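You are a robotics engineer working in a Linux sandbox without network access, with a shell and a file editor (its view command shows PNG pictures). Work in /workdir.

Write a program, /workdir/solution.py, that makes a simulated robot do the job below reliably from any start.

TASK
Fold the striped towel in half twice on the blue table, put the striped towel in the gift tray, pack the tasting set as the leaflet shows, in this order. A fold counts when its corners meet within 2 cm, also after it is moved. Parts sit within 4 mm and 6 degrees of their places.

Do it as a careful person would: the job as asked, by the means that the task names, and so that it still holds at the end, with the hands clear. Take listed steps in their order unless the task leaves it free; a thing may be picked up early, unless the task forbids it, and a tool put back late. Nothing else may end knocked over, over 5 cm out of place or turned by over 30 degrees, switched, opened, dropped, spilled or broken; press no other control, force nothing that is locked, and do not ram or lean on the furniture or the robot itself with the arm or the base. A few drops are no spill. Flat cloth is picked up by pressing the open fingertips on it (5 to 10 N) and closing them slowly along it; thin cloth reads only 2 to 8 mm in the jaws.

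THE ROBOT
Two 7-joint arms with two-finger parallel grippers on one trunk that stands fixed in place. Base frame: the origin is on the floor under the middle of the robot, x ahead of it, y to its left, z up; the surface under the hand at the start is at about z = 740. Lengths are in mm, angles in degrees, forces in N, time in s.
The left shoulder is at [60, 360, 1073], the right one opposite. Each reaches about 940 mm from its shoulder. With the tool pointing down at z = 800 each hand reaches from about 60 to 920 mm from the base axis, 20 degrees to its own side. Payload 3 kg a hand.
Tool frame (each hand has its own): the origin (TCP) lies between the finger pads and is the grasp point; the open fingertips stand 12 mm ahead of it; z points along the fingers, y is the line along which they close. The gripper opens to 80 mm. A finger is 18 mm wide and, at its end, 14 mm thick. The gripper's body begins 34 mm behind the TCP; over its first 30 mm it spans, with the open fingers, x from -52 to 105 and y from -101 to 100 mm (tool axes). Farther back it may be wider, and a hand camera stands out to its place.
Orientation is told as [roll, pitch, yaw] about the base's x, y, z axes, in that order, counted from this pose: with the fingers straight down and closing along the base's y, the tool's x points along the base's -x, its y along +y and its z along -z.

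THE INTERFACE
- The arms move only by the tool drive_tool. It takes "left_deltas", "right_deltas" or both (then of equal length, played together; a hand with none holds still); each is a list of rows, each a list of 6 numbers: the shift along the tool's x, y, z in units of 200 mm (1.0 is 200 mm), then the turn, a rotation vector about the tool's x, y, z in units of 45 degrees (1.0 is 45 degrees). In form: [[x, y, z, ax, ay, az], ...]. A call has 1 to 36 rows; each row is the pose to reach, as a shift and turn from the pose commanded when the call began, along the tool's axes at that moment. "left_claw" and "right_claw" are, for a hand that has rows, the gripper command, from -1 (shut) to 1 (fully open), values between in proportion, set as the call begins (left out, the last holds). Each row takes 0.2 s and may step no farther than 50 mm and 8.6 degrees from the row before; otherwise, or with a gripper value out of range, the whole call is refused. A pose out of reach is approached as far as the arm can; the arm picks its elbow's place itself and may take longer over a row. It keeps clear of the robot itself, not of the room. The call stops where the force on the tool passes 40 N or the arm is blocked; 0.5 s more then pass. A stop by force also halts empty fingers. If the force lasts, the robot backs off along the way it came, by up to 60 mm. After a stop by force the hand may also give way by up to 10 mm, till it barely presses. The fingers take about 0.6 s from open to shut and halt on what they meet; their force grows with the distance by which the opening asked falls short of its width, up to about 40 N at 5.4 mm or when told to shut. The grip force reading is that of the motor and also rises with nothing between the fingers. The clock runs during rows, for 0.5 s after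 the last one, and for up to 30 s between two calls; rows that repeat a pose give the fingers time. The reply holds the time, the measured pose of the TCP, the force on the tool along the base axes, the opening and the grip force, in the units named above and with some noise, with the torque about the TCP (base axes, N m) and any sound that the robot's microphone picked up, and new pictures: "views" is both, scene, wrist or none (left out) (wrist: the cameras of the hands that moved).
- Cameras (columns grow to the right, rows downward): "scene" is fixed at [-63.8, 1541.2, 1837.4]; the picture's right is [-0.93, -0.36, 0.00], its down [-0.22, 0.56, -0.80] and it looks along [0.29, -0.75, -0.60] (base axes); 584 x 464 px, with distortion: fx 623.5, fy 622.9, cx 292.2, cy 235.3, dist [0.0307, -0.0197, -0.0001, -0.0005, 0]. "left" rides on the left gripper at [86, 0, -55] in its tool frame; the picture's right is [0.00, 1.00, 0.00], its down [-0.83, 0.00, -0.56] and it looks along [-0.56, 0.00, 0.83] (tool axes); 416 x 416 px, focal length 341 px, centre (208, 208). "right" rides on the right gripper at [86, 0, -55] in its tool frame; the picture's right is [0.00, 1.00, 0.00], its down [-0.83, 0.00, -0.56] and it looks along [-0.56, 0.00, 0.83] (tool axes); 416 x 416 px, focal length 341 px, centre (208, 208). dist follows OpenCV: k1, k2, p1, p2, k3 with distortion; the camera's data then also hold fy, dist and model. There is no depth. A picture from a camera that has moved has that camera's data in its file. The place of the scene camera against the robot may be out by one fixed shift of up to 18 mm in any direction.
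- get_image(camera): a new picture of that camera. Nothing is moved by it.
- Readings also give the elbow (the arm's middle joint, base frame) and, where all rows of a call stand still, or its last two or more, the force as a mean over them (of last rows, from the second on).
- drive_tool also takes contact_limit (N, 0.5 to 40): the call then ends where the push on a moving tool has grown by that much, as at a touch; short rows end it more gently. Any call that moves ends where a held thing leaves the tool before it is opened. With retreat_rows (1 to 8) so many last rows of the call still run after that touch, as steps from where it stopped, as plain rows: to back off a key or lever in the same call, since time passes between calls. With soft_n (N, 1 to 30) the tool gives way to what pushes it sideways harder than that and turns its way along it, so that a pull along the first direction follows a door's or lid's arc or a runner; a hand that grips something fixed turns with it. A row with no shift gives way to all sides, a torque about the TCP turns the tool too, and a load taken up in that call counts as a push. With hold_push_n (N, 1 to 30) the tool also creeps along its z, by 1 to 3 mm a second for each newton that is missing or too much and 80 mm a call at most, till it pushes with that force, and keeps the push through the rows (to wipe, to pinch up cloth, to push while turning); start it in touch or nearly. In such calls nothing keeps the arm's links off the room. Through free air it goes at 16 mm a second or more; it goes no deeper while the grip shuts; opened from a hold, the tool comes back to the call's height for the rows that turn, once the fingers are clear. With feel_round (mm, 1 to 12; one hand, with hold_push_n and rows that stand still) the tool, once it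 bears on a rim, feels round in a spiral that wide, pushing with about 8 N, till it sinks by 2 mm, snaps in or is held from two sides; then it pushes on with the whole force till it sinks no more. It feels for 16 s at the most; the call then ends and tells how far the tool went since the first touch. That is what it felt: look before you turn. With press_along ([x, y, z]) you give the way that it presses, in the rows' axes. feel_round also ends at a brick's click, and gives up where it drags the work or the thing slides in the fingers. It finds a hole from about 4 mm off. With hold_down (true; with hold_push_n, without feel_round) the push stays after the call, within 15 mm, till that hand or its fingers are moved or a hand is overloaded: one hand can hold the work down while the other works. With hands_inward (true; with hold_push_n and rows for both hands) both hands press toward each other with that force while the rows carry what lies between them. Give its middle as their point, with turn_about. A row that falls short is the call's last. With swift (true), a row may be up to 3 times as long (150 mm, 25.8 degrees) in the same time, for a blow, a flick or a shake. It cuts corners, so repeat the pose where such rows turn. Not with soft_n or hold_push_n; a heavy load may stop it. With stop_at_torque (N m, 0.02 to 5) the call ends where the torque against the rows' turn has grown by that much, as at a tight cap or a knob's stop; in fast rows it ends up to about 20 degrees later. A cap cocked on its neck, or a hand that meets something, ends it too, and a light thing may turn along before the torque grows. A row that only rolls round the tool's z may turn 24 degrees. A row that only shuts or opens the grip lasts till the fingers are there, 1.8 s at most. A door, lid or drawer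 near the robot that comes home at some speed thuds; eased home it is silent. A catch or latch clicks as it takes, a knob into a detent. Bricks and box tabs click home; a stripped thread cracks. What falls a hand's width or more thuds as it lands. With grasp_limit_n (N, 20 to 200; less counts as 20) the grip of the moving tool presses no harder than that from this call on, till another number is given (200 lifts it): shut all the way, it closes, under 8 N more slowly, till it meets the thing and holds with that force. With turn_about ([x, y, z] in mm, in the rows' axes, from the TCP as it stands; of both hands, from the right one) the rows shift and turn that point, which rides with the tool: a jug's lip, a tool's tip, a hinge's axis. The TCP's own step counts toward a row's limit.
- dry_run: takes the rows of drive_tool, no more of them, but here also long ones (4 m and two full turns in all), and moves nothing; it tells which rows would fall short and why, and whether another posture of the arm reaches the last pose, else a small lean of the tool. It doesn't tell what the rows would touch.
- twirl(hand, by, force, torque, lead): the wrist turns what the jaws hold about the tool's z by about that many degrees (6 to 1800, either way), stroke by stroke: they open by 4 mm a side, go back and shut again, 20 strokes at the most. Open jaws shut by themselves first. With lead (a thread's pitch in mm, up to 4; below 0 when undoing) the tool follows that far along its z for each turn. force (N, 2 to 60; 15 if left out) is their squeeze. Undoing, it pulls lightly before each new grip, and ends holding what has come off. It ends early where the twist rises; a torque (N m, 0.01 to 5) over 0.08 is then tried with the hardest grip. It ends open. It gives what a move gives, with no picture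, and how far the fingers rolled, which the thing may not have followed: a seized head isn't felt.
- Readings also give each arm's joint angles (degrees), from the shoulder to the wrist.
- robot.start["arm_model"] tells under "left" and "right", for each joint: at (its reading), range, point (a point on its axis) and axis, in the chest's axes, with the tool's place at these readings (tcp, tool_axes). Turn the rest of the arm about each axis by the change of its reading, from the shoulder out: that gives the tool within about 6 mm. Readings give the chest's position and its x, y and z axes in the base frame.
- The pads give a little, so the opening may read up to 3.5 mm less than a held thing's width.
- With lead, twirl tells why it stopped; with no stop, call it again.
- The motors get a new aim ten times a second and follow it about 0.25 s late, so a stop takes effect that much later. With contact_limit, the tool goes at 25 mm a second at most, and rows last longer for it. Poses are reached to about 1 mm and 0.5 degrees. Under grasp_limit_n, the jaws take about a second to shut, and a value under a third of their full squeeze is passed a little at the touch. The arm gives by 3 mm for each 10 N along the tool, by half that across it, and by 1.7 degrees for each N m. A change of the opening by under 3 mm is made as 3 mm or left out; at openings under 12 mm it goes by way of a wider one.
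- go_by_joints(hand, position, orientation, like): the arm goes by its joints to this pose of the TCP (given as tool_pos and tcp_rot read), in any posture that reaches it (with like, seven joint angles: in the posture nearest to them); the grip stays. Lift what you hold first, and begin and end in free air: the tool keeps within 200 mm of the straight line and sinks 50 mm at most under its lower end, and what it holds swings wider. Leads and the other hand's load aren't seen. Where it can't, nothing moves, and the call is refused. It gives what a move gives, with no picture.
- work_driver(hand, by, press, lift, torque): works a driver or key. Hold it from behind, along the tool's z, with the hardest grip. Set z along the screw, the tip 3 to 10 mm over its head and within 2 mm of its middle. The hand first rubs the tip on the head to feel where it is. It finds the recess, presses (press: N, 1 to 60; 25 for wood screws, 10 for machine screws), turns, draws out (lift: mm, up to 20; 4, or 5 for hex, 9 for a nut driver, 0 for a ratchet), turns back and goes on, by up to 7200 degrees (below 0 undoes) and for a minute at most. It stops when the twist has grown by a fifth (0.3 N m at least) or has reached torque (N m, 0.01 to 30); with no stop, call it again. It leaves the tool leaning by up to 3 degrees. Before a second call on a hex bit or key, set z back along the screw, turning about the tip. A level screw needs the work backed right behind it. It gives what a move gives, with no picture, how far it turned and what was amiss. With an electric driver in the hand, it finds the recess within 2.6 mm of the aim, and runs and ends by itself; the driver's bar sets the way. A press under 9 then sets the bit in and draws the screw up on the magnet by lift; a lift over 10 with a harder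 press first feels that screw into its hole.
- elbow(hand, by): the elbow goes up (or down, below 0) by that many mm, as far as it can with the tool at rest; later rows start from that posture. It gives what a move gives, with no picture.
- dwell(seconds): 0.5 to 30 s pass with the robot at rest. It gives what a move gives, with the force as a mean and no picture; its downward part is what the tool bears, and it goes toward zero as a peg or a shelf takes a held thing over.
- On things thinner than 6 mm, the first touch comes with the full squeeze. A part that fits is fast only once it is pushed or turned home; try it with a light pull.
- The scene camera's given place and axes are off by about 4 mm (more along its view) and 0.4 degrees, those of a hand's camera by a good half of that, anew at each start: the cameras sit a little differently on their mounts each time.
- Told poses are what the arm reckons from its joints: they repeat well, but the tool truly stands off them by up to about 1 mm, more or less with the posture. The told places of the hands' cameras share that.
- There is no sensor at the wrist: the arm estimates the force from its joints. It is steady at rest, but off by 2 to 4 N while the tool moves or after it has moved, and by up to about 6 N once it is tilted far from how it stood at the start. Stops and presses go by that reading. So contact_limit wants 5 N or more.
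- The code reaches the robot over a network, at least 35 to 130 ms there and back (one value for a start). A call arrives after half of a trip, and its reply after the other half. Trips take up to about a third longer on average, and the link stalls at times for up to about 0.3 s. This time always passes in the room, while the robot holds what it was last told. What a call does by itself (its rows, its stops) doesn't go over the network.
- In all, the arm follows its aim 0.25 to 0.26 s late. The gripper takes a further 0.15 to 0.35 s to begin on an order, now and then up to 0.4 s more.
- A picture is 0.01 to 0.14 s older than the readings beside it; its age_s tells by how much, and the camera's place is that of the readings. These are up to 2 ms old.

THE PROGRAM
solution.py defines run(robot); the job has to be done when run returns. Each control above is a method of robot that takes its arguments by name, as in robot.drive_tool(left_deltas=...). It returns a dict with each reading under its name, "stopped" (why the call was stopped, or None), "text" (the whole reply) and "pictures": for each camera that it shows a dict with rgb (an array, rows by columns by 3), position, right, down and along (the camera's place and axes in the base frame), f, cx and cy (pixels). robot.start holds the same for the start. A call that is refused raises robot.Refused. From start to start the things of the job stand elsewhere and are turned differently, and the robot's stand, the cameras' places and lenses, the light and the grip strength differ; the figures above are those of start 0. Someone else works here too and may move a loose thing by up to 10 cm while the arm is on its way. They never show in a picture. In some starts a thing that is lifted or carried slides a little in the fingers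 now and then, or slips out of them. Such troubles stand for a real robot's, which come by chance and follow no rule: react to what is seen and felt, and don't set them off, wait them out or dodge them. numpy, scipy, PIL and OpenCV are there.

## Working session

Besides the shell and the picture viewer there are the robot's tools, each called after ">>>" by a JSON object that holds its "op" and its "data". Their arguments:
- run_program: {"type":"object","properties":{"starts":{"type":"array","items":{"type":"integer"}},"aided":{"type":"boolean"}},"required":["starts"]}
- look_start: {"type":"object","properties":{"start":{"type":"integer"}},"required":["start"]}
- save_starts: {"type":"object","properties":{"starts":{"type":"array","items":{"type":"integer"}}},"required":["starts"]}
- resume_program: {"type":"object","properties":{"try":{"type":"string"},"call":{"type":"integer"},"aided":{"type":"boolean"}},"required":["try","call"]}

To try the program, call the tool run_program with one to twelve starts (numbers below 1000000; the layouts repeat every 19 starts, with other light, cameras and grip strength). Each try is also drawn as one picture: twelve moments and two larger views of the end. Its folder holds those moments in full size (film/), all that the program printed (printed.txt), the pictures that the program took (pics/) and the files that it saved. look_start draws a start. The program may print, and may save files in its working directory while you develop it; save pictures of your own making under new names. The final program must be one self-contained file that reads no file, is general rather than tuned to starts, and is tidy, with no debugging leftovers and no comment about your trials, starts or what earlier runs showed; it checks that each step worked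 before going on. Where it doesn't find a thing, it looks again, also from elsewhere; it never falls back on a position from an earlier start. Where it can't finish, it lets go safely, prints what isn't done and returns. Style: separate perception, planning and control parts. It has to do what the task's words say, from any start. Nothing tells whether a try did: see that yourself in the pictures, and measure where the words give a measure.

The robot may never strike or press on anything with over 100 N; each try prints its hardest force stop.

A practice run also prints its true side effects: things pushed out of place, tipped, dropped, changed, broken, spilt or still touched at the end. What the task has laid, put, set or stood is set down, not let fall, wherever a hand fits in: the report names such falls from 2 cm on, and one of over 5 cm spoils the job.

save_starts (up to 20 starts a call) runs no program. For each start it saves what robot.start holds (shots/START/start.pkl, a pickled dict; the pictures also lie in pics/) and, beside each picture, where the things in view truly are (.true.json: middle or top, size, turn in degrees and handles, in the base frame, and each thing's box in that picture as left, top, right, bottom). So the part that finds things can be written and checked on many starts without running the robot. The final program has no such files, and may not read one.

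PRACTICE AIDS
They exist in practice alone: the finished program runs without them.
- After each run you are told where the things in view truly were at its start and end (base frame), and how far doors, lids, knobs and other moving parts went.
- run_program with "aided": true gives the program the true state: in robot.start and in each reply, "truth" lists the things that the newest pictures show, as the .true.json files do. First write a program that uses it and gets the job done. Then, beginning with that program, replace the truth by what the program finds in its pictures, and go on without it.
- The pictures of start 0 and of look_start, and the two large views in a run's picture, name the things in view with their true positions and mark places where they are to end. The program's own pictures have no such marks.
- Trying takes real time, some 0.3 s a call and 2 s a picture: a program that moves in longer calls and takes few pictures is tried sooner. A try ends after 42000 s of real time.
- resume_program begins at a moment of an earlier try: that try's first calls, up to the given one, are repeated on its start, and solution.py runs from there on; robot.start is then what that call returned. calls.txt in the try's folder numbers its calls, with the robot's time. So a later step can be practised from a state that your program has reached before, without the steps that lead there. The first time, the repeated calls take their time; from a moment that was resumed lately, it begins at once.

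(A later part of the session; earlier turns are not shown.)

```bash
cd /workdir; ls; wc -l src/*; ls dev; ls runs | tail -30
```

```text
__pycache__
dev
pics
runs
shots
solution.py
src
start0
tmp
   64 src/a_head.py
   64 src/b_view.py
  117 src/c_fit.py
  117 src/d_table.py
   70 src/e_tray.py
  236 src/f_parts.py
   96 src/g_scene.py
  414 src/h_plan.py
  112 src/i_rig.py
  437 src/j_job.py
 1727 total
base0.py
base1.py
build.sh
c1.py
c2.py
c3.py
c4.py
c5.py
c6.py
c7.py
cloth.py
col.py
e1.py
e10.py
e11.py
e12.py
e13.py
e14.py
e15.py
e16.py
e2.py
e3.py
e4.py
e5.py
e6.py
e7.py
e8.py
e9.py
ed.py
keys.py
keys_gen.py
lib.py
logs.sh
map.py
mont.py
p1.py
page.py
rect.py
shots.py
sum20.py
t1.py
t10.py
t11.py
t12.py
t13.py
t14.py
t15.py
t16.py
t2.py
t3.py
t4.py
t5.py
t6.py
t7.py
t8.py
t9.py
util.py
v1.py
v2.py
v3.py
v4.py
wrap.py
x_cloth.py
x_drop.py
x_feel.py
x_hand.py
x_look.py
x_page.py
x_scoop.py
x_snag.py
x_survey.py
x_txt.py
036_start134
037_start135
037_start136
037_start137
037_start139
037_start140
037_start142
037_start143
037_start145
038_start134
038_start136
038_start140
038_start142
038_start143
038_start145
038_start146
038_start147
039_start137
040_start134
040_start136
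040_start137
040_start141
040_start144
040_start145
040_start146
040_start147
040_start148
040_start149
040_start150
040_start151
```

```bash
cd /workdir; cat src/a_head.py src/b_view.py src/c_fit.py src/d_table.py src/e_tray.py
```

```text
"""Fold the striped towel twice, lay it in the gift tray and pack the tasting set.

Lengths are in mm and angles in degrees, in the robot's base frame. A pose is a pair
(position, rotation matrix). The file has four parts: perception, planning, control, the job.
"""
from collections import namedtuple
from contextlib import suppress

import cv2
import numpy as np
from scipy.optimize import minimize
from scipy.spatial.transform import Rotation

X, Y, Z = np.eye(3)
HANDS = ("left", "right")
OTHER, SIDE = {"left": "right", "right": "left"}, {"left": 1, "right": -1}
SHOULDER = {"left": np.array([60.0, 360.0]), "right": np.array([60.0, -360.0])}
TABLE = 740.0
CAMERA_AT, CAMERA_ALONG = np.array([86.0, 0.0, -55.0]), np.array([-0.5615, 0.0, 0.8275])


class Trouble(Exception):
    """A step that could not be done."""


def norm(v):
    return np.linalg.norm(v, axis=-1)


def unit(v):
    return v / norm(v)[..., None]


def heading(angle):
    """Level unit vectors at the given angles from the x axis."""
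    a = np.radians(angle)
    return np.stack([np.cos(a), np.sin(a), np.zeros_like(a)], -1)


def bearing(v):
    return float(np.degrees(np.arctan2(v[1], v[0])))


def wrap(angle, middle=0.0, period=360.0):
    return (angle - middle + period / 2) % period - period / 2 + middle


def above(point, height):
    """The point at a height over the table."""
    return np.array([point[0], point[1], TABLE + height])


def apart(a, b):
    """Level distance."""
    return norm(np.asarray(a)[..., :2] - np.asarray(b)[..., :2])


def turn(axis, angle):
    return Rotation.from_rotvec(np.radians(angle) * np.asarray(axis)).as_matrix()


def attitude(yaw, pitch=0.0, roll=0.0):
    return Rotation.from_euler("xyz", [roll, pitch, yaw], degrees=True).as_matrix() @ np.diag([-1.0, 1.0, -1.0])


# ======================================================================================
# Perception
# ======================================================================================

TABLE_COLOUR = np.array([0.20, 0.28, 0.39], np.float32)


class View:
    """A hand camera's picture, colour-balanced, with the camera's corrected place."""

    def __init__(self, picture, tool, gap, mount=np.zeros(3), balance=1.0):
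        self.tool, self.gap, self.skips_fingers = tool, gap, True
        self.origin = picture["position"] + tool[1] @ mount
        self.axes = np.column_stack([picture["right"], picture["down"], picture["along"]])
        self.focal, self.centre = picture["f"], np.array([picture["cx"], picture["cy"]]) - 0.5
        self.image = cv2.GaussianBlur(np.float32(picture["rgb"]), (0, 0), 0.8) * np.float32(balance)

    def project(self, points):
        local = (points - self.origin) @ self.axes
        return local[..., :2] / np.maximum(local[..., 2:], 1e-3) * self.focal + self.centre

    def shows(self, pixels):
        """Whether pixels lie in the picture and off the fingers."""
        u, v = pixels[..., 0], pixels[..., 1]
        rows, columns = self.image.shape[:2]
        fingers = (v > 0.715 * rows) & (np.abs(u - self.centre[0]) > 1.55 * self.gap - 10)
        return (u > 1) & (v > 1) & (u < columns - 2) & (v < rows - 2) & ~(fingers & self.skips_fingers)

    def colour(self, pixels):
        """The colours at pixels; NaN where they are not seen."""
        flat = np.float32(np.clip(pixels, -9, 9999)).reshape(-1, 2)
        grid = np.resize(flat, (len(flat) // 1024 + 1, 1024, 2))
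        colours = cv2.remap(self.image, grid, None, cv2.INTER_LINEAR).reshape(-1, 3)[:len(flat)]
        return np.where(self.shows(pixels)[..., None], colours.reshape(*pixels.shape[:-1], 3), np.nan)

    def sample(self, points):
        return self.colour(self.project(points))


def tone(colours):
    """Colours as log brightness, redness and blueness."""
    total = colours.sum(-1) + 0.06
    red, green, blue = np.moveaxis(colours, -1, 0)
    return np.stack([np.log(total / 3), (red - green) / total, (blue - green) / total], -1)


def table_balance(view):
    """The gains that give the table, the commonest bluish colour in the view, its usual colour."""
    colours = view.sample(plane_grid((350, 900), (-650, 650), 6, 0)).reshape(-1, 3)
    colours = colours[colours.min(-1) > 12]
    logs = np.log(colours)
    tints = logs[:, ::2] - logs[:, 1:2]
    blueness = tints[:, 1] - tints[:, 0]
    chosen = blueness > np.percentile(blueness, 70)
    for _ in range(10):
        chosen = norm(tints - np.median(tints[chosen], 0)) < 0.12
    return TABLE_COLOUR / np.median(colours[chosen], 0)


def plane_grid(xs, ys, step, height):
    x, y = np.meshgrid(np.arange(*xs, step), np.arange(*ys, step), indexing="ij")
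    return np.stack([x, y, np.full(x.shape, TABLE + height)], -1)



# ---------------------------------------------------------------- fitting outlines to edges

Fit = namedtuple("Fit", "values support")


def contrast(profiles):
    """Strength of any change of colour along profiles."""
    return norm(np.diff(np.sqrt(profiles), axis=1))


def brightening(profiles):
    return np.diff(np.sqrt(profiles.sum(-1)), axis=1)


def find_edges(view, points, tangents, reach, strength):
    """The strongest edge across an outline near each of its points: pixels, normals, which were found and seen.

    An outline runs anticlockwise as the camera sees it; profiles run from its inside outward.
    """
    pixels = view.project(points)
    normals = unit(view.project(points + tangents) - pixels)[:, ::-1] * [-1, 1]
    steps = np.arange(-reach - 1, reach + 1.1, 0.5)
    profiles = view.colour(pixels[:, None] + steps[:, None] * normals[:, None])
    seen = ~np.isnan(profiles).any((1, 2))
    middles = steps[:-1] + 0.25
    slopes = cv2.GaussianBlur(np.nan_to_num(strength(profiles)), (5, 1), 1.0)
    peak = np.argmax(slopes * np.exp(-0.5 * (middles / reach) ** 2), 1).clip(1, len(middles) - 2)
    before, at, after = (slopes[np.arange(len(peak)), peak + k] for k in (-1, 0, 1))
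    offsets = middles[peak] + (0.25 * (after - before) / np.maximum(2 * at - before - after, 1e-9)).clip(-0.5, 0.5)
    return pixels + offsets[:, None] * normals, normals, seen & (at > 0.007) & (np.abs(offsets) < reach), seen


def fit_outline(views, outline, guess, spread, reaches, strength=contrast):
    """Fits the values that place a thing to the edges in the views, searching ever nearer to its outline.

    outline(values, view) gives its points, their tangents and which of them that view should show.
    """
    values = np.array(guess, float)

    def misses(trial):
        return np.concatenate([((view.project(outline(trial, view)[0][used]) - pixels) * normals).sum(1)
                               for view, used, pixels, normals in matches])

    for reach in reaches:
        matches, sought = [], 0
        for view in views:
            points, tangents, shown = outline(values, view)
            pixels, normals, found, seen = find_edges(view, points, tangents, reach, strength)
            used = found & shown
            matches.append((view, used, pixels[used], normals[used]))
            sought += (seen & shown).sum()
        errors = misses(values)
        slopes = np.column_stack([misses(values + 0.01 * step) - errors for step in np.diag(spread)]) / 0.01
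        change = np.zeros(len(values))
        for soft in np.geomspace(reach, max(reach / 5, 0.7), 6):
            weighted = slopes.T / (1 + ((errors + slopes @ change) / soft) ** 2) ** 2 / 4
            change = -np.linalg.solve(weighted @ slopes + np.eye(len(values)), weighted @ errors + (values - guess) / spread)
        values = values + change * spread
    return Fit(values, (np.abs(misses(values)) < 1.3).sum() / max(sought, 0.3 * shown.sum(), 1))


def ring(radius, height, step=5.0):
    angles = np.arange(0, 360, step)
    return heading(angles) * radius + Z * height, heading(angles + 90)


def line(start, end, count):
    return np.linspace(start, end, count), np.tile(unit(np.subtract(end, start)), (count, 1))


def joined(curves):
    return tuple(np.concatenate(column) for column in zip(*curves))


# ---------------------------------------------------------------- the camera's place on the hand

PAD_EDGES = np.array([[(8.8, 8.0, 9.7), (8.8, 2.0, 9.7)],
                      [(8.8, 9.3, -5.0), (8.8, 9.3, 8.0)],
                      [(-5.0, 7.9, -5.7), (7.0, 7.9, -5.7)]])


def pad_outline(mount, view):
    """The edges of the two dark finger pads as a camera that is off by the mount would see them."""
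    edges = PAD_EDGES + Y * view.gap / 2
    points, tangents = joined(line(*ends, 12) for ends in np.concatenate([edges, edges[:, ::-1] * [1, -1, 1]]))
    position, rotation = view.tool
    return position + (points - mount[..., None, :]) @ rotation.T, tangents @ rotation.T, np.full(len(points), True)


def find_mount(view):
    """How far the camera sits from its told place, along the tool's axes, from where it sees the pads."""
    view.skips_fingers = False
    points, tangents, _ = pad_outline(np.zeros(3), view)
    normals = unit(view.project(points + tangents) - view.project(points))[:, ::-1] * [-1, 1]
    across, along = np.arange(-7, 7.1, 0.5), np.arange(-11, 11.1, 1.0)
    shifts = np.stack(np.meshgrid(across, across, along), -1).reshape(-1, 3) @ view.axes.T @ view.tool[1]
    pixels = view.project(pad_outline(shifts, view)[0])
    outside, inside = (np.log(view.colour(pixels + side * normals).sum(-1) + 0.05) for side in (2, -2))
    best = shifts[np.argmax(np.nan_to_num(outside - inside).clip(-0.2, 0.5).mean(1))]
    return fit_outline([view], pad_outline, best, [3.0] * 3, (4, 2), brightening)


class Camera:
    """A hand's camera, which learns its colour cast and its place on the mount from its own pictures."""

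    def __init__(self):
        self.balance, self.mounts = None, []

    def view(self, picture, tool, gap):
        if self.balance is None:
            self.balance = table_balance(View(picture, tool, gap))
        if 58 < gap < 72 and len(self.mounts) < 9:
            fit = find_mount(View(picture, tool, gap, balance=self.balance))
            self.mounts += [fit.values] * int(fit.support > 0.7)
        return View(picture, tool, gap, np.median(self.mounts or [np.zeros(3)], 0), self.balance)


# ---------------------------------------------------------------- the table and the towel

Table = namedtuple("Table", "edge right left")
CELL, MAP_CORNER = 3.0, np.array([150.0, -840.0])
MAP = plane_grid((MAP_CORNER[0], 1150), (MAP_CORNER[1], 840), CELL, 0)
TOWEL_DEPTH, TOWEL_WIDTH = 297.0, 395.0
STRIP_WIDTH, PACKAGE_DEPTH = TOWEL_WIDTH / 2, TOWEL_DEPTH / 2


def overhead(views, height=0.0):
    """The tones of a level plane, seen from above, in each view."""
    return np.stack([tone(view.sample(MAP + Z * height)) for view in views])


def blueness(tones):
    return tones[..., 2] - tones[..., 1]


def usually(test, tones):
    """Where a test holds in at least half of the views that see the place."""
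    return 2 * test.sum(0) >= np.maximum(np.isfinite(tones[..., 0]).sum(0), 1)


def morph(mask, operation, size):
    width = 2 * int(size / CELL / 2) + 1
    kernel = cv2.getStructuringElement(cv2.MORPH_ELLIPSE, (width, width))
    return cv2.morphologyEx(np.uint8(mask), operation, kernel) > 0


def patches(mask):
    count, labels = cv2.connectedComponents(np.uint8(mask))
    return [labels == label for label in range(1, count)]


def rectangle(mask):
    """The corners of the smallest rectangle round a patch: near left, near right, far right, far left."""
    corners = cv2.boxPoints(cv2.minAreaRect(np.float32(MAP[mask][:, :2]))).astype(float)
    return np.array(sorted(corners, key=lambda corner: wrap(bearing(corner - corners.mean(0)), 270)))


def sides(corners):
    """Mean depth and width of a quadrangle."""
    lengths = norm(corners - np.roll(corners, -1, 0))
    return lengths[1::2].mean(), lengths[::2].mean()


def onto_table(profiles):
    """Strength of the change to the table's blue along profiles."""
    return np.diff((profiles[..., 2] - profiles[..., 0]).clip(-0.03, 0.25), axis=1)


def bare_table(views):
    """Where some view sees the table's own top."""
    return morph((blueness(overhead(views)) > 0.135).any(0), cv2.MORPH_CLOSE, 15)


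def find_table(views):
    top = max(patches(morph(bare_table(views), cv2.MORPH_OPEN, 15)), key=np.sum, default=None)
    if top is None or top.sum() * CELL ** 2 < 1e5:
        return None
    first = np.argmax(top.sum(1) * CELL > 300)
    ys = MAP[0, top[first + 4:first + 100].sum(0) * CELL > 45, 1]
    return measure_edge(views, Table(MAP[first, 0, 0], ys.min(), ys.max()))


def blue_begins(views, x, right, left, height, reaches):
    """The x, near a given one, from which on the table's blue is seen between two values of y."""
    def outline(values, _):
        return *line(above((values[0], right), height), above((values[0], left), height), 120), np.full(120, True)

    return fit_outline(views, outline, [x], [5.0], reaches, onto_table).values[0]


def measure_edge(views, table):
    """The table with its near edge measured anew."""
    return table._replace(edge=blue_begins(views, *table, 0, (6, 3)))


def on_table(table, points, margin=0.0):
    x, y = points[..., 0], points[..., 1]
    return (x > table.edge + margin) & (y > table.right + margin) & (y < table.left - margin)


def cloth_patch(views, table, height):
    """The striped white patch on the table."""
    tones = overhead(views, height)
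    white = usually((tones[..., 0] > -1.15) & (np.abs(blueness(tones) + 0.02) < 0.085), tones) & on_table(table, MAP)
    red = usually((tones[..., 1] > 0.09) & (tones[..., 2] > -0.07), tones) & on_table(table, MAP)
    stripes = red & morph(white, cv2.MORPH_CLOSE, 20)
    sheets = patches(morph(morph(white | stripes, cv2.MORPH_CLOSE, 9), cv2.MORPH_OPEN, 66))
    sheet = max(sheets, key=lambda patch: (patch & stripes).sum(), default=None)
    if sheet is None or (sheet & stripes).sum() * CELL ** 2 < 400:
        return None
    return morph(sheet, cv2.MORPH_DILATE, 15) & (white | red)


def find_cloth(views, table, height):
    """The corners of the towel, open or folded, as far as it lies on the table."""
    def outline(values, _):
        corners = [above(corner, height) for corner in values.reshape(4, 2)]
        points, tangents = joined(line(0.95 * a + 0.05 * b, 0.05 * a + 0.95 * b, 30)
                                  for a, b in zip(corners, corners[1:] + corners[:1]))
        return points, tangents, np.full(len(points), True)

    patch = cloth_patch(views, table, height)
    if patch is None:
        return None
    return fit_outline(views, outline, rectangle(patch).ravel(), [10.0] * 8, (12, 6, 3), onto_table).values.reshape(4, 2)


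def count_folds(corners):
    """How often the towel has been folded, going by its size; None if it is out of shape."""
    sizes = [(TOWEL_DEPTH, TOWEL_WIDTH), (TOWEL_DEPTH - 9, STRIP_WIDTH), (PACKAGE_DEPTH, STRIP_WIDTH)]
    misfits = np.abs(np.subtract(sizes, sides(corners))).max(1)
    return int(np.argmin(misfits)) if misfits.min() < 30 else None


# ---------------------------------------------------------------- the tray

HOLE_RADIUS, HOLE_PITCH, INSERT_TOP, TRAY_FLOOR = 26.1, 65.6, 20.2, 5.0


class Tray(namedtuple("Tray", "middle row")):
    """The gift tray, by its middle hole and the direction of the row of holes.

    Seen from above with the holes at the top, the row runs from left to right.
    """

    def hole(self, index):
        return self.middle + heading(self.row)[:2] * index * HOLE_PITCH

    def compartment(self):
        """The middle of the part that takes the towel."""
        return self.middle + heading(self.row - 90)[:2] * 160

    def beyond(self, points, middle, halves):
        local = (points[..., :2] - middle) @ turn(Z, self.row)[:2, :2]
        return (np.abs(local) - halves).max(-1)

    def outside(self, points):
        """How far points lie outside the tray."""
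        return self.beyond(points, self.middle + heading(self.row - 90)[:2] * 126, (104, 165))

    def covers(self, points, margin):
        return self.outside(points) < margin

    def contains(self, points, margin):
        """Whether points lie in the compartment."""
        return self.beyond(points, self.compartment(), (99, 126)) < margin


def gilding(profiles):
    """Strength of the rise of the insert's gold along profiles."""
    return np.diff(profiles @ np.array([0.6, 0.4, -0.7]), axis=1)


def hole_outline(values, view):
    """The rim of a hole at x and y, but for where a thin strip of its wall blurs it."""
    points, tangents = ring(HOLE_RADIUS, INSERT_TOP)
    points = points + above(values, 0)
    rays = points - view.origin
    wall = (unit(rays) * np.cross(tangents, Z)).sum(1) * (INSERT_TOP - TRAY_FLOOR)
    return points, tangents, (wall < 0.3) | (wall > 0.011 * norm(rays))


def insert_outline(values, view):
    """The three holes, from the middle one's x and y and the direction of their row."""
    return joined(hole_outline(Tray(values[:2], values[2]).hole(index), view) for index in (-1, 0, 1))


def find_tray(views):
    tones = overhead(views, INSERT_TOP)
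    gold = usually((tones[..., 2] < -0.09) & (tones[..., 1] < -0.62 * tones[..., 2]), tones)
    found = []
    for patch in patches(morph(gold, cv2.MORPH_CLOSE, 60)):
        corners = rectangle(patch)
        depth, width = sides(corners)
        if 170 < max(depth, width) < 230 and 50 < min(depth, width) < 100:
            row = bearing(corners[0] - corners[1 if width > depth else 3])
            found.append(fit_outline(views, insert_outline, [*corners.mean(0), row], [10, 10, 5], (8, 4, 2), gilding))
    best = max(found, key=lambda fit: fit.support, default=None)
    if best is None or best.support < 0.5:
        return None
    trays = [Tray(best.values[:2], best.values[2] + about) for about in (0, 180)]
    return min(trays, key=lambda tray: np.nanmean(blueness(tones)[:, tray.covers(MAP, -20)] > 0.135))
```

```bash
cd /workdir; cat src/f_parts.py src/g_scene.py src/h_plan.py
```

```text
# ---------------------------------------------------------------- the parts of the tasting set

# A part is a stack of round sections. Each end of one shows discs, as (radius, paint), one over the other.
# Rims are its sharp circles seen from above: (radius, height, 1 or -1 if it gets brighter or darker outward, else 0).
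# Skirts are the lower edges seen from the side: (radius, height). The jaws take it at grip, where it is width wide.
# Tilts are those at which it can come to rest when it has fallen over.
Section = namedtuple("Section", "radius low high wall top bottom")
Kind = namedtuple("Kind", "sections rims skirts grip width tilts")
Part = namedtuple("Part", "name foot axes score")
PART_RADIUS = 27.0


def caddy(paint):
    body = Section(25.0, 0, 64, paint + " wall", [(24.4, "tin")], [(25.0, paint)])
    return Kind([body], [(24.4, 64.3, 0)], [(25.0, 2.2)], 50, 50.0, (90, 180))


def caddy_lid(paint):
    body = Section(27.0, 0, 18, paint + " wall", [(26.0, paint), (20.1, "gold"), (18.2, paint)], [(27.0, paint)])
    return Kind([body], [(18.25, 18.3, 1), (20.1, 18.3, -1), (25.4, 18.0, 0)], [(27.1, 1.1)], 15, 54.0, (90, 180))


KINDS = {
    "green caddy": caddy("green"),
    "red caddy": caddy("red"),
    "cup": Kind([Section(25.5, 0, 50, "china wall", [(25.5, "china"), (22.3, "grey")], [(25.5, "china")])],
                [(22.25, 49.8, 1), (25.5, 49.9, 0)], [(24.9, 3.7)], 41, 51.0, (90, 180)),
    "green lid": caddy_lid("green"),
    "red lid": caddy_lid("red"),
    "infuser": Kind([Section(20.5, 0, 34, "steel wall", [], [(20.5, "steel")]),
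                     Section(27.0, 34, 40, "steel wall", [(27.0, "steel"), (17.5, "grey")], [(27.0, "steel")])],
                    [(17.3, 38.9, 1), (27.05, 39.9, 0)], [(27.05, 33.9), (20.5, 2.7)], 43, 54.0, (79, 180)),
    "cup lid": Kind([Section(16.0, 0, 7, "china wall", [], [(16.0, "china")]),
                     Section(27.0, 7, 11, "china", [(27.0, "china")], [(27.0, "china")]),
                     Section(8.2, 11, 25, "china", [(8.2, "china")], [])],
                    [(26.6, 10.6, 0), (8.1, 24.3, 0)], [(26.4, 7.6)], 24, 16.5, (143,)),
}
HULLS = {name: np.concatenate([ring(section.radius, height, 30)[0] for section in kind.sections
                               for height in (section.low, section.high)]) for name, kind in KINDS.items()}

# A paint's tint lies near a stretch of (redness, blueness), since walls mirror the table; then its brightness.
PAINTS = {
    "table": ((-0.070, 0.100), (-0.095, 0.135), 0.020, (-2.1, -0.8)),
    "green": ((-0.330, -0.190), (-0.130, -0.070), 0.040, (-2.2, -0.7)),
    "green wall": ((-0.330, -0.170), (-0.150, 0.060), 0.035, (-2.4, -1.1)),
    "red": ((0.560, 0.000), (0.120, 0.000), 0.050, (-2.2, -0.5)),
    "red wall": ((0.560, 0.000), (0.020, 0.110), 0.040, (-2.4, -1.1)),
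    "gold": ((-0.150, -0.150), (0.250, -0.110), 0.045, (-1.25, -0.4)),
    "tin": ((-0.040, 0.020), (-0.015, 0.020), 0.020, (-2.7, -1.4)),
    "grey": ((-0.025, 0.005), (-0.020, -0.005), 0.016, (-1.9, -0.9)),
    "china": ((-0.085, -0.005), (-0.070, 0.025), 0.016, (-1.15, -0.4)),
    "china wall": ((-0.085, 0.000), (-0.105, 0.100), 0.016, (-1.7, -0.6)),
    "steel": ((-0.030, 0.020), (-0.020, 0.005), 0.015, (-0.7, 0.0)),
    "steel wall": ((-0.025, 0.010), (-0.070, 0.090), 0.015, (-1.7, 0.0)),
    "towel": ((-0.013, -0.011), (-0.003, -0.020), 0.011, (-1.3, -0.3)),
}


def tallness(name):
    return KINDS[name].sections[-1].high


def centre(part):
    return part.foot + part.axes[:, 2] * tallness(part.name) / 2


def hull(part):
    """Points round the edges of a part."""
    return part.foot + HULLS[part.name] @ part.axes.T


def tilt(part):
    return np.degrees(np.arccos(np.clip(part.axes[2, 2], -1, 1)))


def upright(name, place, height=0.0):
    return Part(name, above(place, height), np.eye(3), 0.0)


def resting(name, place, height, axes):
    """A part that is turned in any way and rests on a surface at a height."""
    part = Part(name, np.zeros(3), axes, 0.0)
    return part._replace(foot=above(place - centre(part)[:2], height - hull(part)[:, 2].min()))


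def stances(name, place, height):
    """The ways in which a part may have come to rest at a place."""
    return [resting(name, place, height, turn(Z, yaw) @ turn(Y, angle))
            for angle in (0, *KINDS[name].tilts) for yaw in range(0, 360 if angle % 180 else 1, 30)]


def paint_likeness(view):
    """How much each pixel looks like table or towel, then how much more like each other paint than like table."""
    rows, columns = np.indices(view.image.shape[:2])
    tones = tone(view.colour(np.stack([columns, rows], -1)))
    maps = []
    for start, end, width, (dark, bright) in PAINTS.values():
        stretch, tint = np.float32(np.subtract(end, start)), tones[..., 1:] - np.float32(start)
        off = norm(tint - (tint @ stretch / (stretch @ stretch)).clip(0, 1)[..., None] * stretch) / width
        maps.append(np.exp(-0.5 * (off ** 2 + ((tones[..., 0] - tones[..., 0].clip(dark, bright)) / 0.2) ** 2)))
    return np.stack([np.maximum(maps[0], 0.8 * maps[-1])] + [likeness - 0.5 * maps[0] for likeness in maps[1:-1]])


def drawing(view, part, step):
    """Pixels, some mm apart, that a part and a band of table round it would cover, and their paints."""
    zoom = (centre(part) - view.origin) @ view.axes[:, 2] / view.focal / step
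    size = int(130 / step)
    corner = view.project(centre(part)) - size / 2 / zoom

    def circle(radius, height):
        pixels = view.project(part.foot + ring(radius, height, 20)[0] @ part.axes.T)
        return np.int32((pixels - corner) * zoom * 16)

    canvas = np.zeros((size, size), np.uint8)
    number = list(PAINTS).index
    eye = (view.origin - part.foot) @ part.axes[:, 2]
    for section in sorted(KINDS[part.name].sections, key=lambda each: -abs((each.low + each.high) / 2 - eye)):
        hull = cv2.convexHull(np.vstack([circle(section.radius, section.low), circle(section.radius, section.high)]))
        cv2.fillConvexPoly(canvas, hull, number(section.wall), shift=4)
        if not section.low < eye < section.high:
            height, discs = (section.high, section.top) if eye > section.low else (section.low, section.bottom)
            for radius, paint in discs:
                cv2.fillConvexPoly(canvas, circle(radius, height), number(paint), shift=4)
    rows, columns = np.nonzero(cv2.distanceTransform(np.uint8(canvas == 0), cv2.DIST_L2, 3) * step < 7.5)
    return corner + np.column_stack([columns, rows]) / zoom, canvas[rows, columns]


def best_match(views, likenesses, part, reach, step):
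    """The part moved to where, within reach, the views look most like it."""
    steps = np.arange(-reach, reach + 0.1, step)
    shifts = np.stack(np.meshgrid(steps, steps, [0.0]), -1).reshape(-1, 3)
    total, seen = np.zeros(len(shifts)), np.zeros(len(shifts))
    for view, likeness in zip(views, likenesses):
        moved = view.project(centre(part) + shifts)
        if (centre(part) - view.origin) @ view.axes[:, 2] < 90 or not view.shows(moved).any():
            continue
        pixels, paints = drawing(view, part, min(step, 3.5))
        u, v = np.int32(pixels + (moved - view.project(centre(part)))[:, None] + 0.5).clip(0, likeness.shape[1] - 1).T
        values, used = likeness[paints[:, None], v, u], np.unique(paints)
        band = paints == 0
        values[band] -= 0.5 * likeness[used[1:, None, None], v[band], u[band]].max(0, initial=0)
        members = np.float32(paints == used[:, None])
        areas, shown = members.sum(1, keepdims=True), members @ np.isfinite(values)
        weights = shown / np.sqrt(areas) / np.sqrt(areas).sum()
        total += (weights * np.sqrt((members @ np.nan_to_num(values) / np.maximum(shown, 1)).clip(0))).sum(0)
        seen += weights.sum(0)
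    scores = (total / np.maximum(seen, 0.85)) ** 2
    return part._replace(foot=part.foot + shifts[np.argmax(scores)], score=scores.max())


def refine(views, likenesses, part, reach, step):
    """The best match nearby; a fallen part may also point another way."""
    def turned(angle):
        return part._replace(foot=centre(part) + turn(Z, angle) @ (part.foot - centre(part)), axes=turn(Z, angle) @ part.axes)

    angles = (-14, -7, 0, 7, 14) if 10 < tilt(part) < 170 else (0,)
    return max((best_match(views, likenesses, turned(angle), reach, step) for angle in angles), key=lambda each: each.score)


def recognise(views, guesses, reach, is_possible, least):
    """The guesses that the views bear out, best first: each part once, and no two in one place."""
    likenesses = [paint_likeness(view) for view in views]
    rough = [best_match(views, likenesses, guess, reach, 5.0) for guess in guesses]
    rough = sorted(filter(is_possible, rough), key=lambda part: -part.score)
    fine = [refine(views, likenesses, part, 4.5, 1.5) for part in rough[:60] if part.score > least(part) - 0.15]
    parts = {}
    for part in sorted(fine, key=lambda part: -part.score):
        taken = any(apart(centre(part), centre(other)) < 38 for other in parts.values())
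        if part.score > least(part) and part.name not in parts and not taken:
            parts[part.name] = part
    return parts


def likely_places(views, table):
    """Places, 50 mm apart, near which something small stands out from the table."""
    standing_out = (usually(blueness(tones) < 0.15, tones) for tones in (overhead(views, h) for h in (15, 50)))
    things = np.any([morph(mask, cv2.MORPH_OPEN, 15) & ~morph(mask, cv2.MORPH_OPEN, 110) for mask in standing_out], 0)
    return np.unique(np.round(MAP[things & on_table(table, MAP)][:, :2] / 50), axis=0) * 50


def part_outline(name, foot, axes, view, whole):
    """A part's rims, and with whole also its skirts and flanks: points, tangents, which show, which get brighter."""
    def curve(points, tangents, shown=True, change=0):
        return points, tangents * (change or 1), np.full(len(points), shown), np.full(len(points), change != 0)

    kind, eye = KINDS[name], (view.origin - foot) @ axes
    curves = [curve(*ring(radius, height), change=change) for radius, height, change in kind.rims]
    for radius, height in kind.skirts if whole else ():
        points, tangents = ring(radius, height)
        curves.append(curve(points, tangents, points[:, :2] @ eye[:2] > 1.5 * radius ** 2))
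    body = kind.sections[0]
    for side in (1, -1) if whole and body.high > 30 else ():
        flank = body.radius * heading(bearing(eye) + side * np.degrees(np.arccos(min(body.radius / norm(eye[:2]), 1))))
        curves.append(curve(*line(flank + Z * 6, flank + Z * (body.high - 12), 16)))
    points, tangents, shown, brighter = joined(curves)
    rays = eye - points
    for section in kind.sections:
        for height in (section.low, section.high):
            crossing = points + rays * (height - points[:, 2:]) / rays[:, 2:]
            shown &= (points[:, 2] > section.low - 1) | (norm(crossing[:, :2]) > section.radius + 0.5)
    return foot + points @ axes.T, tangents @ axes.T, shown, brighter


def fit_part(views, name, place, guess, spread, reaches, whole=False):
    """Fits the values from which place gives a part's foot and axes."""
    brighter = part_outline(name, *place(guess), views[0], whole)[3]
    fit = fit_outline(views, lambda values, view: part_outline(name, *place(values), view, whole)[:3], guess, spread,
                      reaches, lambda profiles: np.where(brighter[:, None], brightening(profiles), contrast(profiles)))
    return Part(name, *place(fit.values), fit.support)


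def measure_standing(view, part):
    """The exact place of an upright part; its score is the share of its rims that were found."""
    def place(values):
        return np.r_[values, part.foot[2]], np.eye(3)

    return fit_part([view], part.name, place, part.foot[:2], [5.0, 5.0], (8, 4, 3))


def measure_held(view, part):
    """The exact place of a part in the jaws, which may have slid and turned between the pads."""
    position, rotation = view.tool

    def place(values):
        swing = turn(rotation[:, 1], values[3])
        return position + rotation @ values[:3] + swing @ (part.foot - position), swing @ part.axes

    def fit(guess, spread):
        return fit_part([view], part.name, place, np.array(guess, float), spread, (14, 8, 4, 3), True)

    firm = fit((0, 0, 0, 0), [1.0, 1.0, 0.7, 1.5])
    slid = max((fit((x, 0, z, swing), [3, 1, 3, 5]) for x in (0, -6, 6, -12, 12) for z in (0, 6, 12, -5) for swing in (0, -12, 12)),
               key=lambda each: each.score)
    return slid if slid.score > firm.score + 0.22 else firm


# ---------------------------------------------------------------- the scene as a whole

# In packing order, as the leaflet shows: the hole, the part it sits on, its foot's height as it enters and when home,
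# and whether it has to be pressed on.
Seat = namedtuple("Seat", "hole base entry home snaps", defaults=[False])
SEATS = {
    "green caddy": Seat(-1, None, INSERT_TOP, TRAY_FLOOR),
    "red caddy": Seat(1, None, INSERT_TOP, TRAY_FLOOR),
    "cup": Seat(0, None, INSERT_TOP, TRAY_FLOOR),
    "green lid": Seat(-1, "green caddy", 69.0, 54.0, True),
    "red lid": Seat(1, "red caddy", 69.0, 54.0, True),
    "infuser": Seat(0, "cup", 55.0, 21.0),
    "cup lid": Seat(0, "infuser", 61.0, 54.0),
}


class Scene:
    """What is known of the table and of the things on it."""

    def __init__(self, views, table, tray, towel):
        self.table, self.tray, self.towel = table, tray, towel
        self.loose, self.packed = {}, {}
        known = bare_table(views) | tray.covers(MAP, 15) | self.on_towel(MAP, 15) | ~on_table(table, MAP)
        clutter = morph(morph(~known, cv2.MORPH_OPEN, 80), cv2.MORPH_DILATE, 36) & ~known
        outside, inside = (cv2.distanceTransform(np.uint8(mask), cv2.DIST_L2, 5) for mask in (~clutter, clutter))
        self.clutter = CELL * (outside - inside)

    def from_clutter(self, points):
        """The distance from the big things that are no part of the job."""
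        cells = np.int32((points[..., :2] - MAP_CORNER) / CELL).clip(0, np.subtract(MAP.shape[:2], 1))
        return self.clutter[cells[..., 0], cells[..., 1]]

    def on_towel(self, points, margin):
        low, high = self.towel.min(0) - margin, self.towel.max(0) + margin
        return ((points[..., :2] > low) & (points[..., :2] < high)).all(-1)

    def touches_towel(self, part):
        return cv2.pointPolygonTest(np.float32(self.towel), centre(part)[:2].tolist(), True) > -PART_RADIUS - 8

    def parts(self, but_at=None):
        """All parts, or all but those at a place."""
        parts = [*self.loose.values(), *self.packed.values()]
        return [part for part in parts if but_at is None or apart(centre(part), but_at) > 20]

    def update(self, found):
        """Takes in newly found loose parts and forgets any that were thought to stand in their places."""
        kept = {name: part for name, part in self.loose.items()
                if all(apart(centre(part), centre(new)) > 38 for new in found.values())}
< truncated lines 287-456 >
...* max(aside, 400.0)])
    return above(place, height), attitude(twisted(hand, place, 0))


def survey_poses(table, towel_y):
    """Pairs of poses from which the table is seen from different sides."""
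    return [{hand: look_pose(above((table.edge + ahead, towel_y + SIDE[hand] * aside), 0), 560, SIDE[hand] * yaw, 8)
             for hand in HANDS} for ahead, aside, yaw in ((390, 400, 45), (260, 300, -45))]


def close_poses(place):
    """A pair of poses from which the towel is seen from both sides."""
    return {hand: look_pose(above(place + (30, SIDE[hand] * 120), 0), 420, -SIDE[hand] * 20, 12) for hand in HANDS}


def watch_pose(scene, hand, target, distance, twist):
    """The easiest pose, near a given twist, from which a point is seen."""
    poses = [look_pose(target, distance, twisted(hand, target, twist + more), pitch)
             for pitch in (12, 22, 0, 34, -12, 46) for more in (0, 40, 90)]
    return min(poses, key=lambda pose: cost(scene, hand, [pose], 64))


# ---------------------------------------------------------------- handling the parts

Option = namedtuple("Option", "cost hand yaw pitch")
TWISTS, LEANS = range(-100, 200, 10), (0, -12, 12, -24, 24, 35)
LEAN_OVER, LEAN_BACK = 47, -33  # as far as the hand can lean near the table
HOVER = 80.0  # the tool's height over a part from which that is measured


def opening_for(part):
    return 76 if tilt(part) > 10 else max(KINDS[part.name].width + 14, 40)


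def grip_pose(part, option):
    """The pose in which the jaws hold a part, near its upper end."""
    along = KINDS[part.name].grip
    point = part.foot + part.axes[:, 2] * (along if tilt(part) < 120 else tallness(part.name) - along)
    height = max(point[2], hull(part)[:, 2].min() + 15) + 9 * abs(np.sin(np.radians(option.pitch)))
    return np.r_[point[:2], height], attitude(option.yaw, option.pitch)


def hover_pose(part, option, height=HOVER):
    pose = grip_pose(part, option)
    return backed(pose, hull(part)[:, 2].max() - pose[0][2] + height)


def aim_pose(name, place, option):
    """The pose from which both a part in the jaws and its seat are in view."""
    pose = grip_pose(upright(name, place, SEATS[name].entry + 62), option)
    return shifted(pose, -36 * pose[1][:, 0])


def rated_grip(scene, part, hand, yaw, pitch):
    option = Option(0, hand, yaw, pitch)
    poses = [grip_pose(part, option), hover_pose(part, option)]
    return option._replace(cost=cost(scene, hand, poses, opening_for(part), centre(part)) + overreach(hand, part.foot)
                           + 0.02 * abs(wrist_angles(hand, poses[0])[0] - 20) + 0.4 * abs(pitch))


def table_option(scene, hand, part, pitches=LEANS):
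    """The best way to take an upright part or to set it down."""
    return min(rated_grip(scene, part, hand, twisted(hand, part.foot, twist), pitch) for twist in TWISTS for pitch in pitches)


def seat_option(scene, hand, name):
    """The best way to put a part in its seat."""
    def rated(twist, pitch):
        option = Option(0, hand, twisted(hand, place, twist), pitch)
        home = grip_pose(part, option)
        crowding = cost(scene, hand, [home, shifted(home, Z * 70), aim_pose(name, place, option)], opening_for(part) - 4, place)
        return option._replace(cost=crowding + abs(pitch) + 0.05 * abs(wrap(option.yaw - scene.tray.row, 0, 180)) + 0.02 * abs(twist - 20))

    place = scene.tray.hole(SEATS[name].hole)
    part = upright(name, place, SEATS[name].home)
    return min(rated(twist, pitch) for twist in TWISTS for pitch in LEANS[:3])


def free_spot(scene, name, near, hands, least_y=-np.inf, room=110.0, reach=720.0):
    """A place for a part, as near to another as may be, that some hands reach; and what it lacks."""
    table, places = scene.table, MAP[::6, ::6].reshape(-1, 3)
    x, y = places[:, 0], places[:, 1]
    lacks = [table.edge + room - 40 - x, table.right + room - 50 - y, y - table.left + room - 50, least_y - y,
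             room + 30 - scene.from_clutter(places), room - scene.tray.outside(places)]
    for hand in hands:
        radii = apart(places, SHOULDER[hand])
        lacks += [360 - radii, radii - reach, overreach(hand, places - SIDE[hand] * Y * 30)]
    lacks += [room - apart(places, centre(part)) for part in scene.parts() if part.name != name]
    lack = np.clip(lacks, 0, None).sum(0)
    best = np.argmin(apart(places, near) + 20 * lack)
    return places[best], lack[best]


def relocation(scene, name, hands=(), least_y=-np.inf):
    """How to take an upright part, and where to stand it so that some hands reach it."""
    part, plans = scene.loose[name], []
    for hand in HANDS:
        option = table_option(scene, hand, part)
        spot, lack = free_spot(scene, name, part.foot, {hand, *hands}, least_y)
        plans.append((option.cost + lack, option, spot))
    return min(plans, key=lambda plan: plan[0])[1:]


def righting(scene, part):
    """How to take a fallen part, and the pose in which to let it go again.

    Where there is room, the hand leans far over to take it and far back to put it down, which turns it
    toward upright. Else the part is only laid where there is such room, pointing away from the arm.
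    """
    pointing = bearing(part.axes[:, 2])
    yaws = np.arange(0, 360, 15) if tilt(part) > 170 else pointing + np.array([0, 180])
    plain = min(rated_grip(scene, part, hand, yaw, pitch) for hand in HANDS for yaw in yaws for pitch in LEANS)
    leaning = [rated_grip(scene, part, hand, yaw, LEAN_OVER) for hand in HANDS for yaw in yaws
               if abs(wrap(yaw - twisted(hand, part.foot, 0))) < 65 and (tilt(part) > 170 or yaw == pointing)]
    grip = min((option for option in leaning if option.cost < FEASIBLE), default=plain)
    spot = free_spot(scene, part.name, part.foot, [grip.hand], room=165, reach=590)[0]
    outward = twisted(grip.hand, spot, 0)
    if grip is plain:
        rotation = attitude(outward + (0 if tilt(part) > 170 else grip.yaw - pointing), grip.pitch)
    else:
        rotation = attitude(outward, LEAN_BACK)
    held = in_tool(part, grip_pose(part, grip))
    return grip, (resting(part.name, spot[:2], 0, rotation @ held.axes).foot - rotation @ held.foot, rotation)


def in_tool(part, pose):
    return part._replace(foot=(part.foot - pose[0]) @ pose[1], axes=pose[1].T @ part.axes)


def in_base(part, pose):
    return part._replace(foot=placed(part.foot, pose), axes=pose[1] @ part.axes)


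def setting_pose(held, pose, foot):
    """The pose, turned as little as may be from another, that stands the part in the jaws upright on a point."""
    axis = np.cross(pose[1] @ held.axes[:, 2], Z)
    rotation = Rotation.from_rotvec(axis / np.sinc(np.arcsin(norm(axis)) / np.pi)).as_matrix() @ pose[1]
    return foot - rotation @ held.foot, rotation


# ---------------------------------------------------------------- folding the towel

PINCH_INSET, STRIP_SETBACK, OVERHANG = 8.0, 35.0, 15.0
DIAGONAL = -127.0  # the way from the folded towel's open corner to its closed one
PAGE_YAW = {"left": -90.0, "right": 90.0}


def strip_middle(towel):
    """The y at which the towel is folded: near where it lies, and where both hands get at the table's edge."""
    return float(np.clip(towel[:, 1].mean() - 10, -25, 30))


def folding_limit(scene):
    """The x and y up to which folding needs the table clear."""
    far, left = scene.towel.max(0)
    return np.array([max(scene.table.edge + 440, far + 100), max(strip_middle(scene.towel) + 215, left + 35)])


def parting(scene, part):
    """Where one hand holds the towel down, and the level pull by which the other frees a part that touches it."""
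    outward = bearing(part.foot[:2] - scene.towel.mean(0))

    def crowding(swerve):
        end = part.foot + 70 * heading(outward + swerve)
        gaps = [apart(end, centre(other)) for other in scene.parts(part.foot)]
        return 0.1 * abs(swerve) - min(*gaps, scene.from_clutter(end) - 40, 110)

    anchor = above(part.foot - 175 * heading(outward), 0), attitude(outward, -12)
    return anchor, 70 * heading(outward + min(range(-40, 41, 20), key=crowding))


def middle_line(towel):
    """The direction and the ends of the open towel's middle line, whether or not a corner is crumpled."""
    yaw = np.median([wrap(bearing(edge), 0, 90) for edge in np.roll(towel, -1, 0) - towel])
    along, across = (towel @ turn(Z, yaw)[:2, :2]).T
    middle = np.median(across - np.array([1, -1, -1, 1]) * (TOWEL_WIDTH / 2 - 2))
    return yaw, [above(end.mean() * heading(yaw) + middle * heading(yaw + 90), 0) for end in (along[:2], along[2:])]


def first_fold(scene):
    """Both hands pinch the middle line, lift the towel till its halves hang together, and lay it down sideways.

    Gives for each hand the pinch, the path that hangs the towel and the path that lays it.
    """
    yaw, (near, far) = middle_line(scene.towel)
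    inward, left = heading(yaw) * PINCH_INSET, heading(yaw + 90) * 1.5
    pinches = {"right": near + inward + left, "left": far - inward + left}
    landing = above((scene.table.edge + STRIP_SETBACK + PINCH_INSET, strip_middle(scene.towel) - STRIP_WIDTH / 2), 0)
    ends = {"right": landing, "left": landing + X * apart(*pinches.values())}

    def awkwardness(lean):
        poses = [(pinches["left"] + Z * 12, attitude(yaw, lean)), (ends["left"] + Z * 19, attitude(0, lean))]
        return max(strain("left", pose) ** 2 / 10 - min(clutter_gap(scene, placed(hand_points(42), pose)), 0) for pose in poses) - lean

    lean = min(range(0, -24, -4), key=awkwardness)
    leans = {"left": lean, "right": lean if strain("right", (landing, attitude(0, lean))) == 0 else 0}
    plan, width = {}, STRIP_WIDTH
    for hand in HANDS:
        pinch = (pinches[hand], attitude(yaw, leans[hand]))
        path = [(ends[hand] + (0, back, height), attitude(0, leans[hand])) for back, height in
                ((width + 67, width + 25), (width + 52, width + 8), (width - 30, width - 14), (52, 72), (18, 35), (0, 19))]
        plan[hand] = pinch, [shifted(pinch, Z * 72), shifted(pinch, Z * (width + 27)), path[0]], path[1:]
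    return plan


def slide_to_edge(table, strip):
    """How far along x the strip has to go for its near end to overhang the table's edge."""
    return table.edge - OVERHANG + TOWEL_DEPTH - strip[2:, 0].mean()


def page_pose(hand, x, y, height, lean):
    """A pose with the jaws closing along x, their tips leaning forward."""
    return above((x, y), height), turn(Y, -lean) @ attitude(PAGE_YAW[hand])


def fingertip_pose(hand, x, y, height, lean, opening):
    """The page pose that brings the lower fingertip to a place."""
    position, rotation = page_pose(hand, x, y, height, lean)
    return position + turn(Y, -lean) @ (opening / 2, 0, 12), rotation


def second_fold(table, strip):
    """Both hands scoop up the end that overhangs the table's edge and turn it over like a page.

    Gives for each hand the fingertip's path, the poses in which the jaws close to each opening, and the page's path.
    """
    edge, far = table.edge, strip[2:, 0].mean()
    crease, drift = far - PACKAGE_DEPTH, strip[3, 1] - strip[0, 1] + 4
    plan = {}
    for hand, y in (("left", strip[0, 1] - 22), ("right", strip[0, 1] - 171)):
        scoop = [fingertip_pose(hand, edge + x, y, height, lean, 80) for x, height, lean in
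                 ((-26, 100, 18), (-26, 25, 18), (-20, -18, 18), (-8, -18, 18), (0, 0, 26), (6, 14, 30))]
        closing = {opening: fingertip_pose(hand, edge + 7, y, height, 30, opening)
                   for opening, height in ((50, 17), (24, 19), (0, 20))}
        page = [page_pose(hand, x, y + share * drift, height, lean) for x, share, height, lean in
                ((edge + 35, 0.3, 72, 20), (crease - 30, 0.6, 129, 8), (crease + 19, 1, 144, 0),
                 (crease + 69, 1, 116, -13), (far - 35, 1, 69, -22))]
        plan[hand] = scoop, closing, page
    return plan


def page_landing(hand, pose, far):
    """The pose that lays the page's end on the far end of the lower half."""
    return page_pose(hand, far - 15, pose[0][1], 28, -22)


def page_retreat(hand, pose):
    """The path on which the opened jaws leave the laid page."""
    x, y, height = pose[0] - Z * TABLE
    return [page_pose(hand, x + ahead, y, height + up, lean) for ahead, up, lean in ((22, 4, -22), (24, 40, -11), (-40, 150, 0))]


def trail(start, facing, controls):
    """A pinch pulled along a cubic curve: its places, the way the towel then points, and how slantwise it is pulled."""
    t = np.linspace(0, 1, 41)[:, None]
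    places = (1 - t) ** 3 * start + 3 * t * (1 - t) * ((1 - t) * controls[0] + t * controls[1]) + t ** 3 * controls[2]
    facings, slants = [facing], []
    for step in np.diff(places, axis=0):
        slants.append(np.radians(wrap(bearing(step) - facings[-1])))
        facings.append(facings[-1] + np.degrees(slants[-1] - 2 * np.arctan(np.tan(slants[-1] / 2) * np.exp(-norm(step) / 130))))
    return places[1:], np.array(facings[1:]), np.array(slants)


def drag_to_tray(scene, corner, facing):
    """The right hand pinches the closed corner and draws the folded towel, which trails it, into the compartment.

    Gives the pinch and the path.
    """
    start, edge = corner - 16 * heading(facing)[:2], scene.table.edge
    final = wrap(scene.tray.row + DIAGONAL, -90, 180)
    ends = [scene.tray.compartment() + reach * heading(final)[:2] for reach in (100, 94, 88)]
    end = min(ends, key=lambda place: cost(scene, "right", [(above(place, 60), attitude(final + 180, 12))], 36) // 10)

    def badness(values):
        places, facings, slants = trail(start, facing, [values[:2], values[2:], end])
        lengths, radii = apart(places, np.vstack([start, places[:-1]])), apart(places, SHOULDER["right"])
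        x, middle = places[:, 0], places[:, 0] - 100 * heading(facings)[:, 0]
        excess = [315 - radii, radii - 780, edge + 40 - x, edge + 100 - middle,
                  x - max(end[0], edge + 340), middle - max(end[0] + 100, edge + 310)]
        return (facings[-1] - final) ** 2 + lengths @ (0.02 + 0.1 * slants ** 4) + (np.clip(excess, 0, None) ** 2).mean(1).sum()

    guesses = [np.r_[start + 100 * heading(outset)[:2], end - 150 * heading(final)[:2]] for outset in (facing, -60)]
    fits = [minimize(badness, guess, method="Nelder-Mead", options={"maxfev": 400, "xatol": 2, "fatol": 0.2}) for guess in guesses]
    values = min(fits, key=lambda fit: fit.fun).x
    places, facings, _ = trail(start, facing, [values[:2], values[2:], end])
    gone = np.cumsum(apart(places, np.vstack([start, places[:-1]])))
    left = gone[-1] - gone
    heights, leans = np.minimum(np.minimum(25 + 0.8 * gone, 70), 40 + 0.5 * left), 12 * (1 - left / 150).clip(0)
    path = [(above(place, height), attitude(angle + 180, lean)) for place, height, angle, lean in zip(places, heights, facings, leans)]
    pinch = above(start, 22 if scene.tray.covers(start, 35) else 3), attitude(facing + 180)
    return pinch, path[1::2] + [shifted(path[-1], -Z * 11)]
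```

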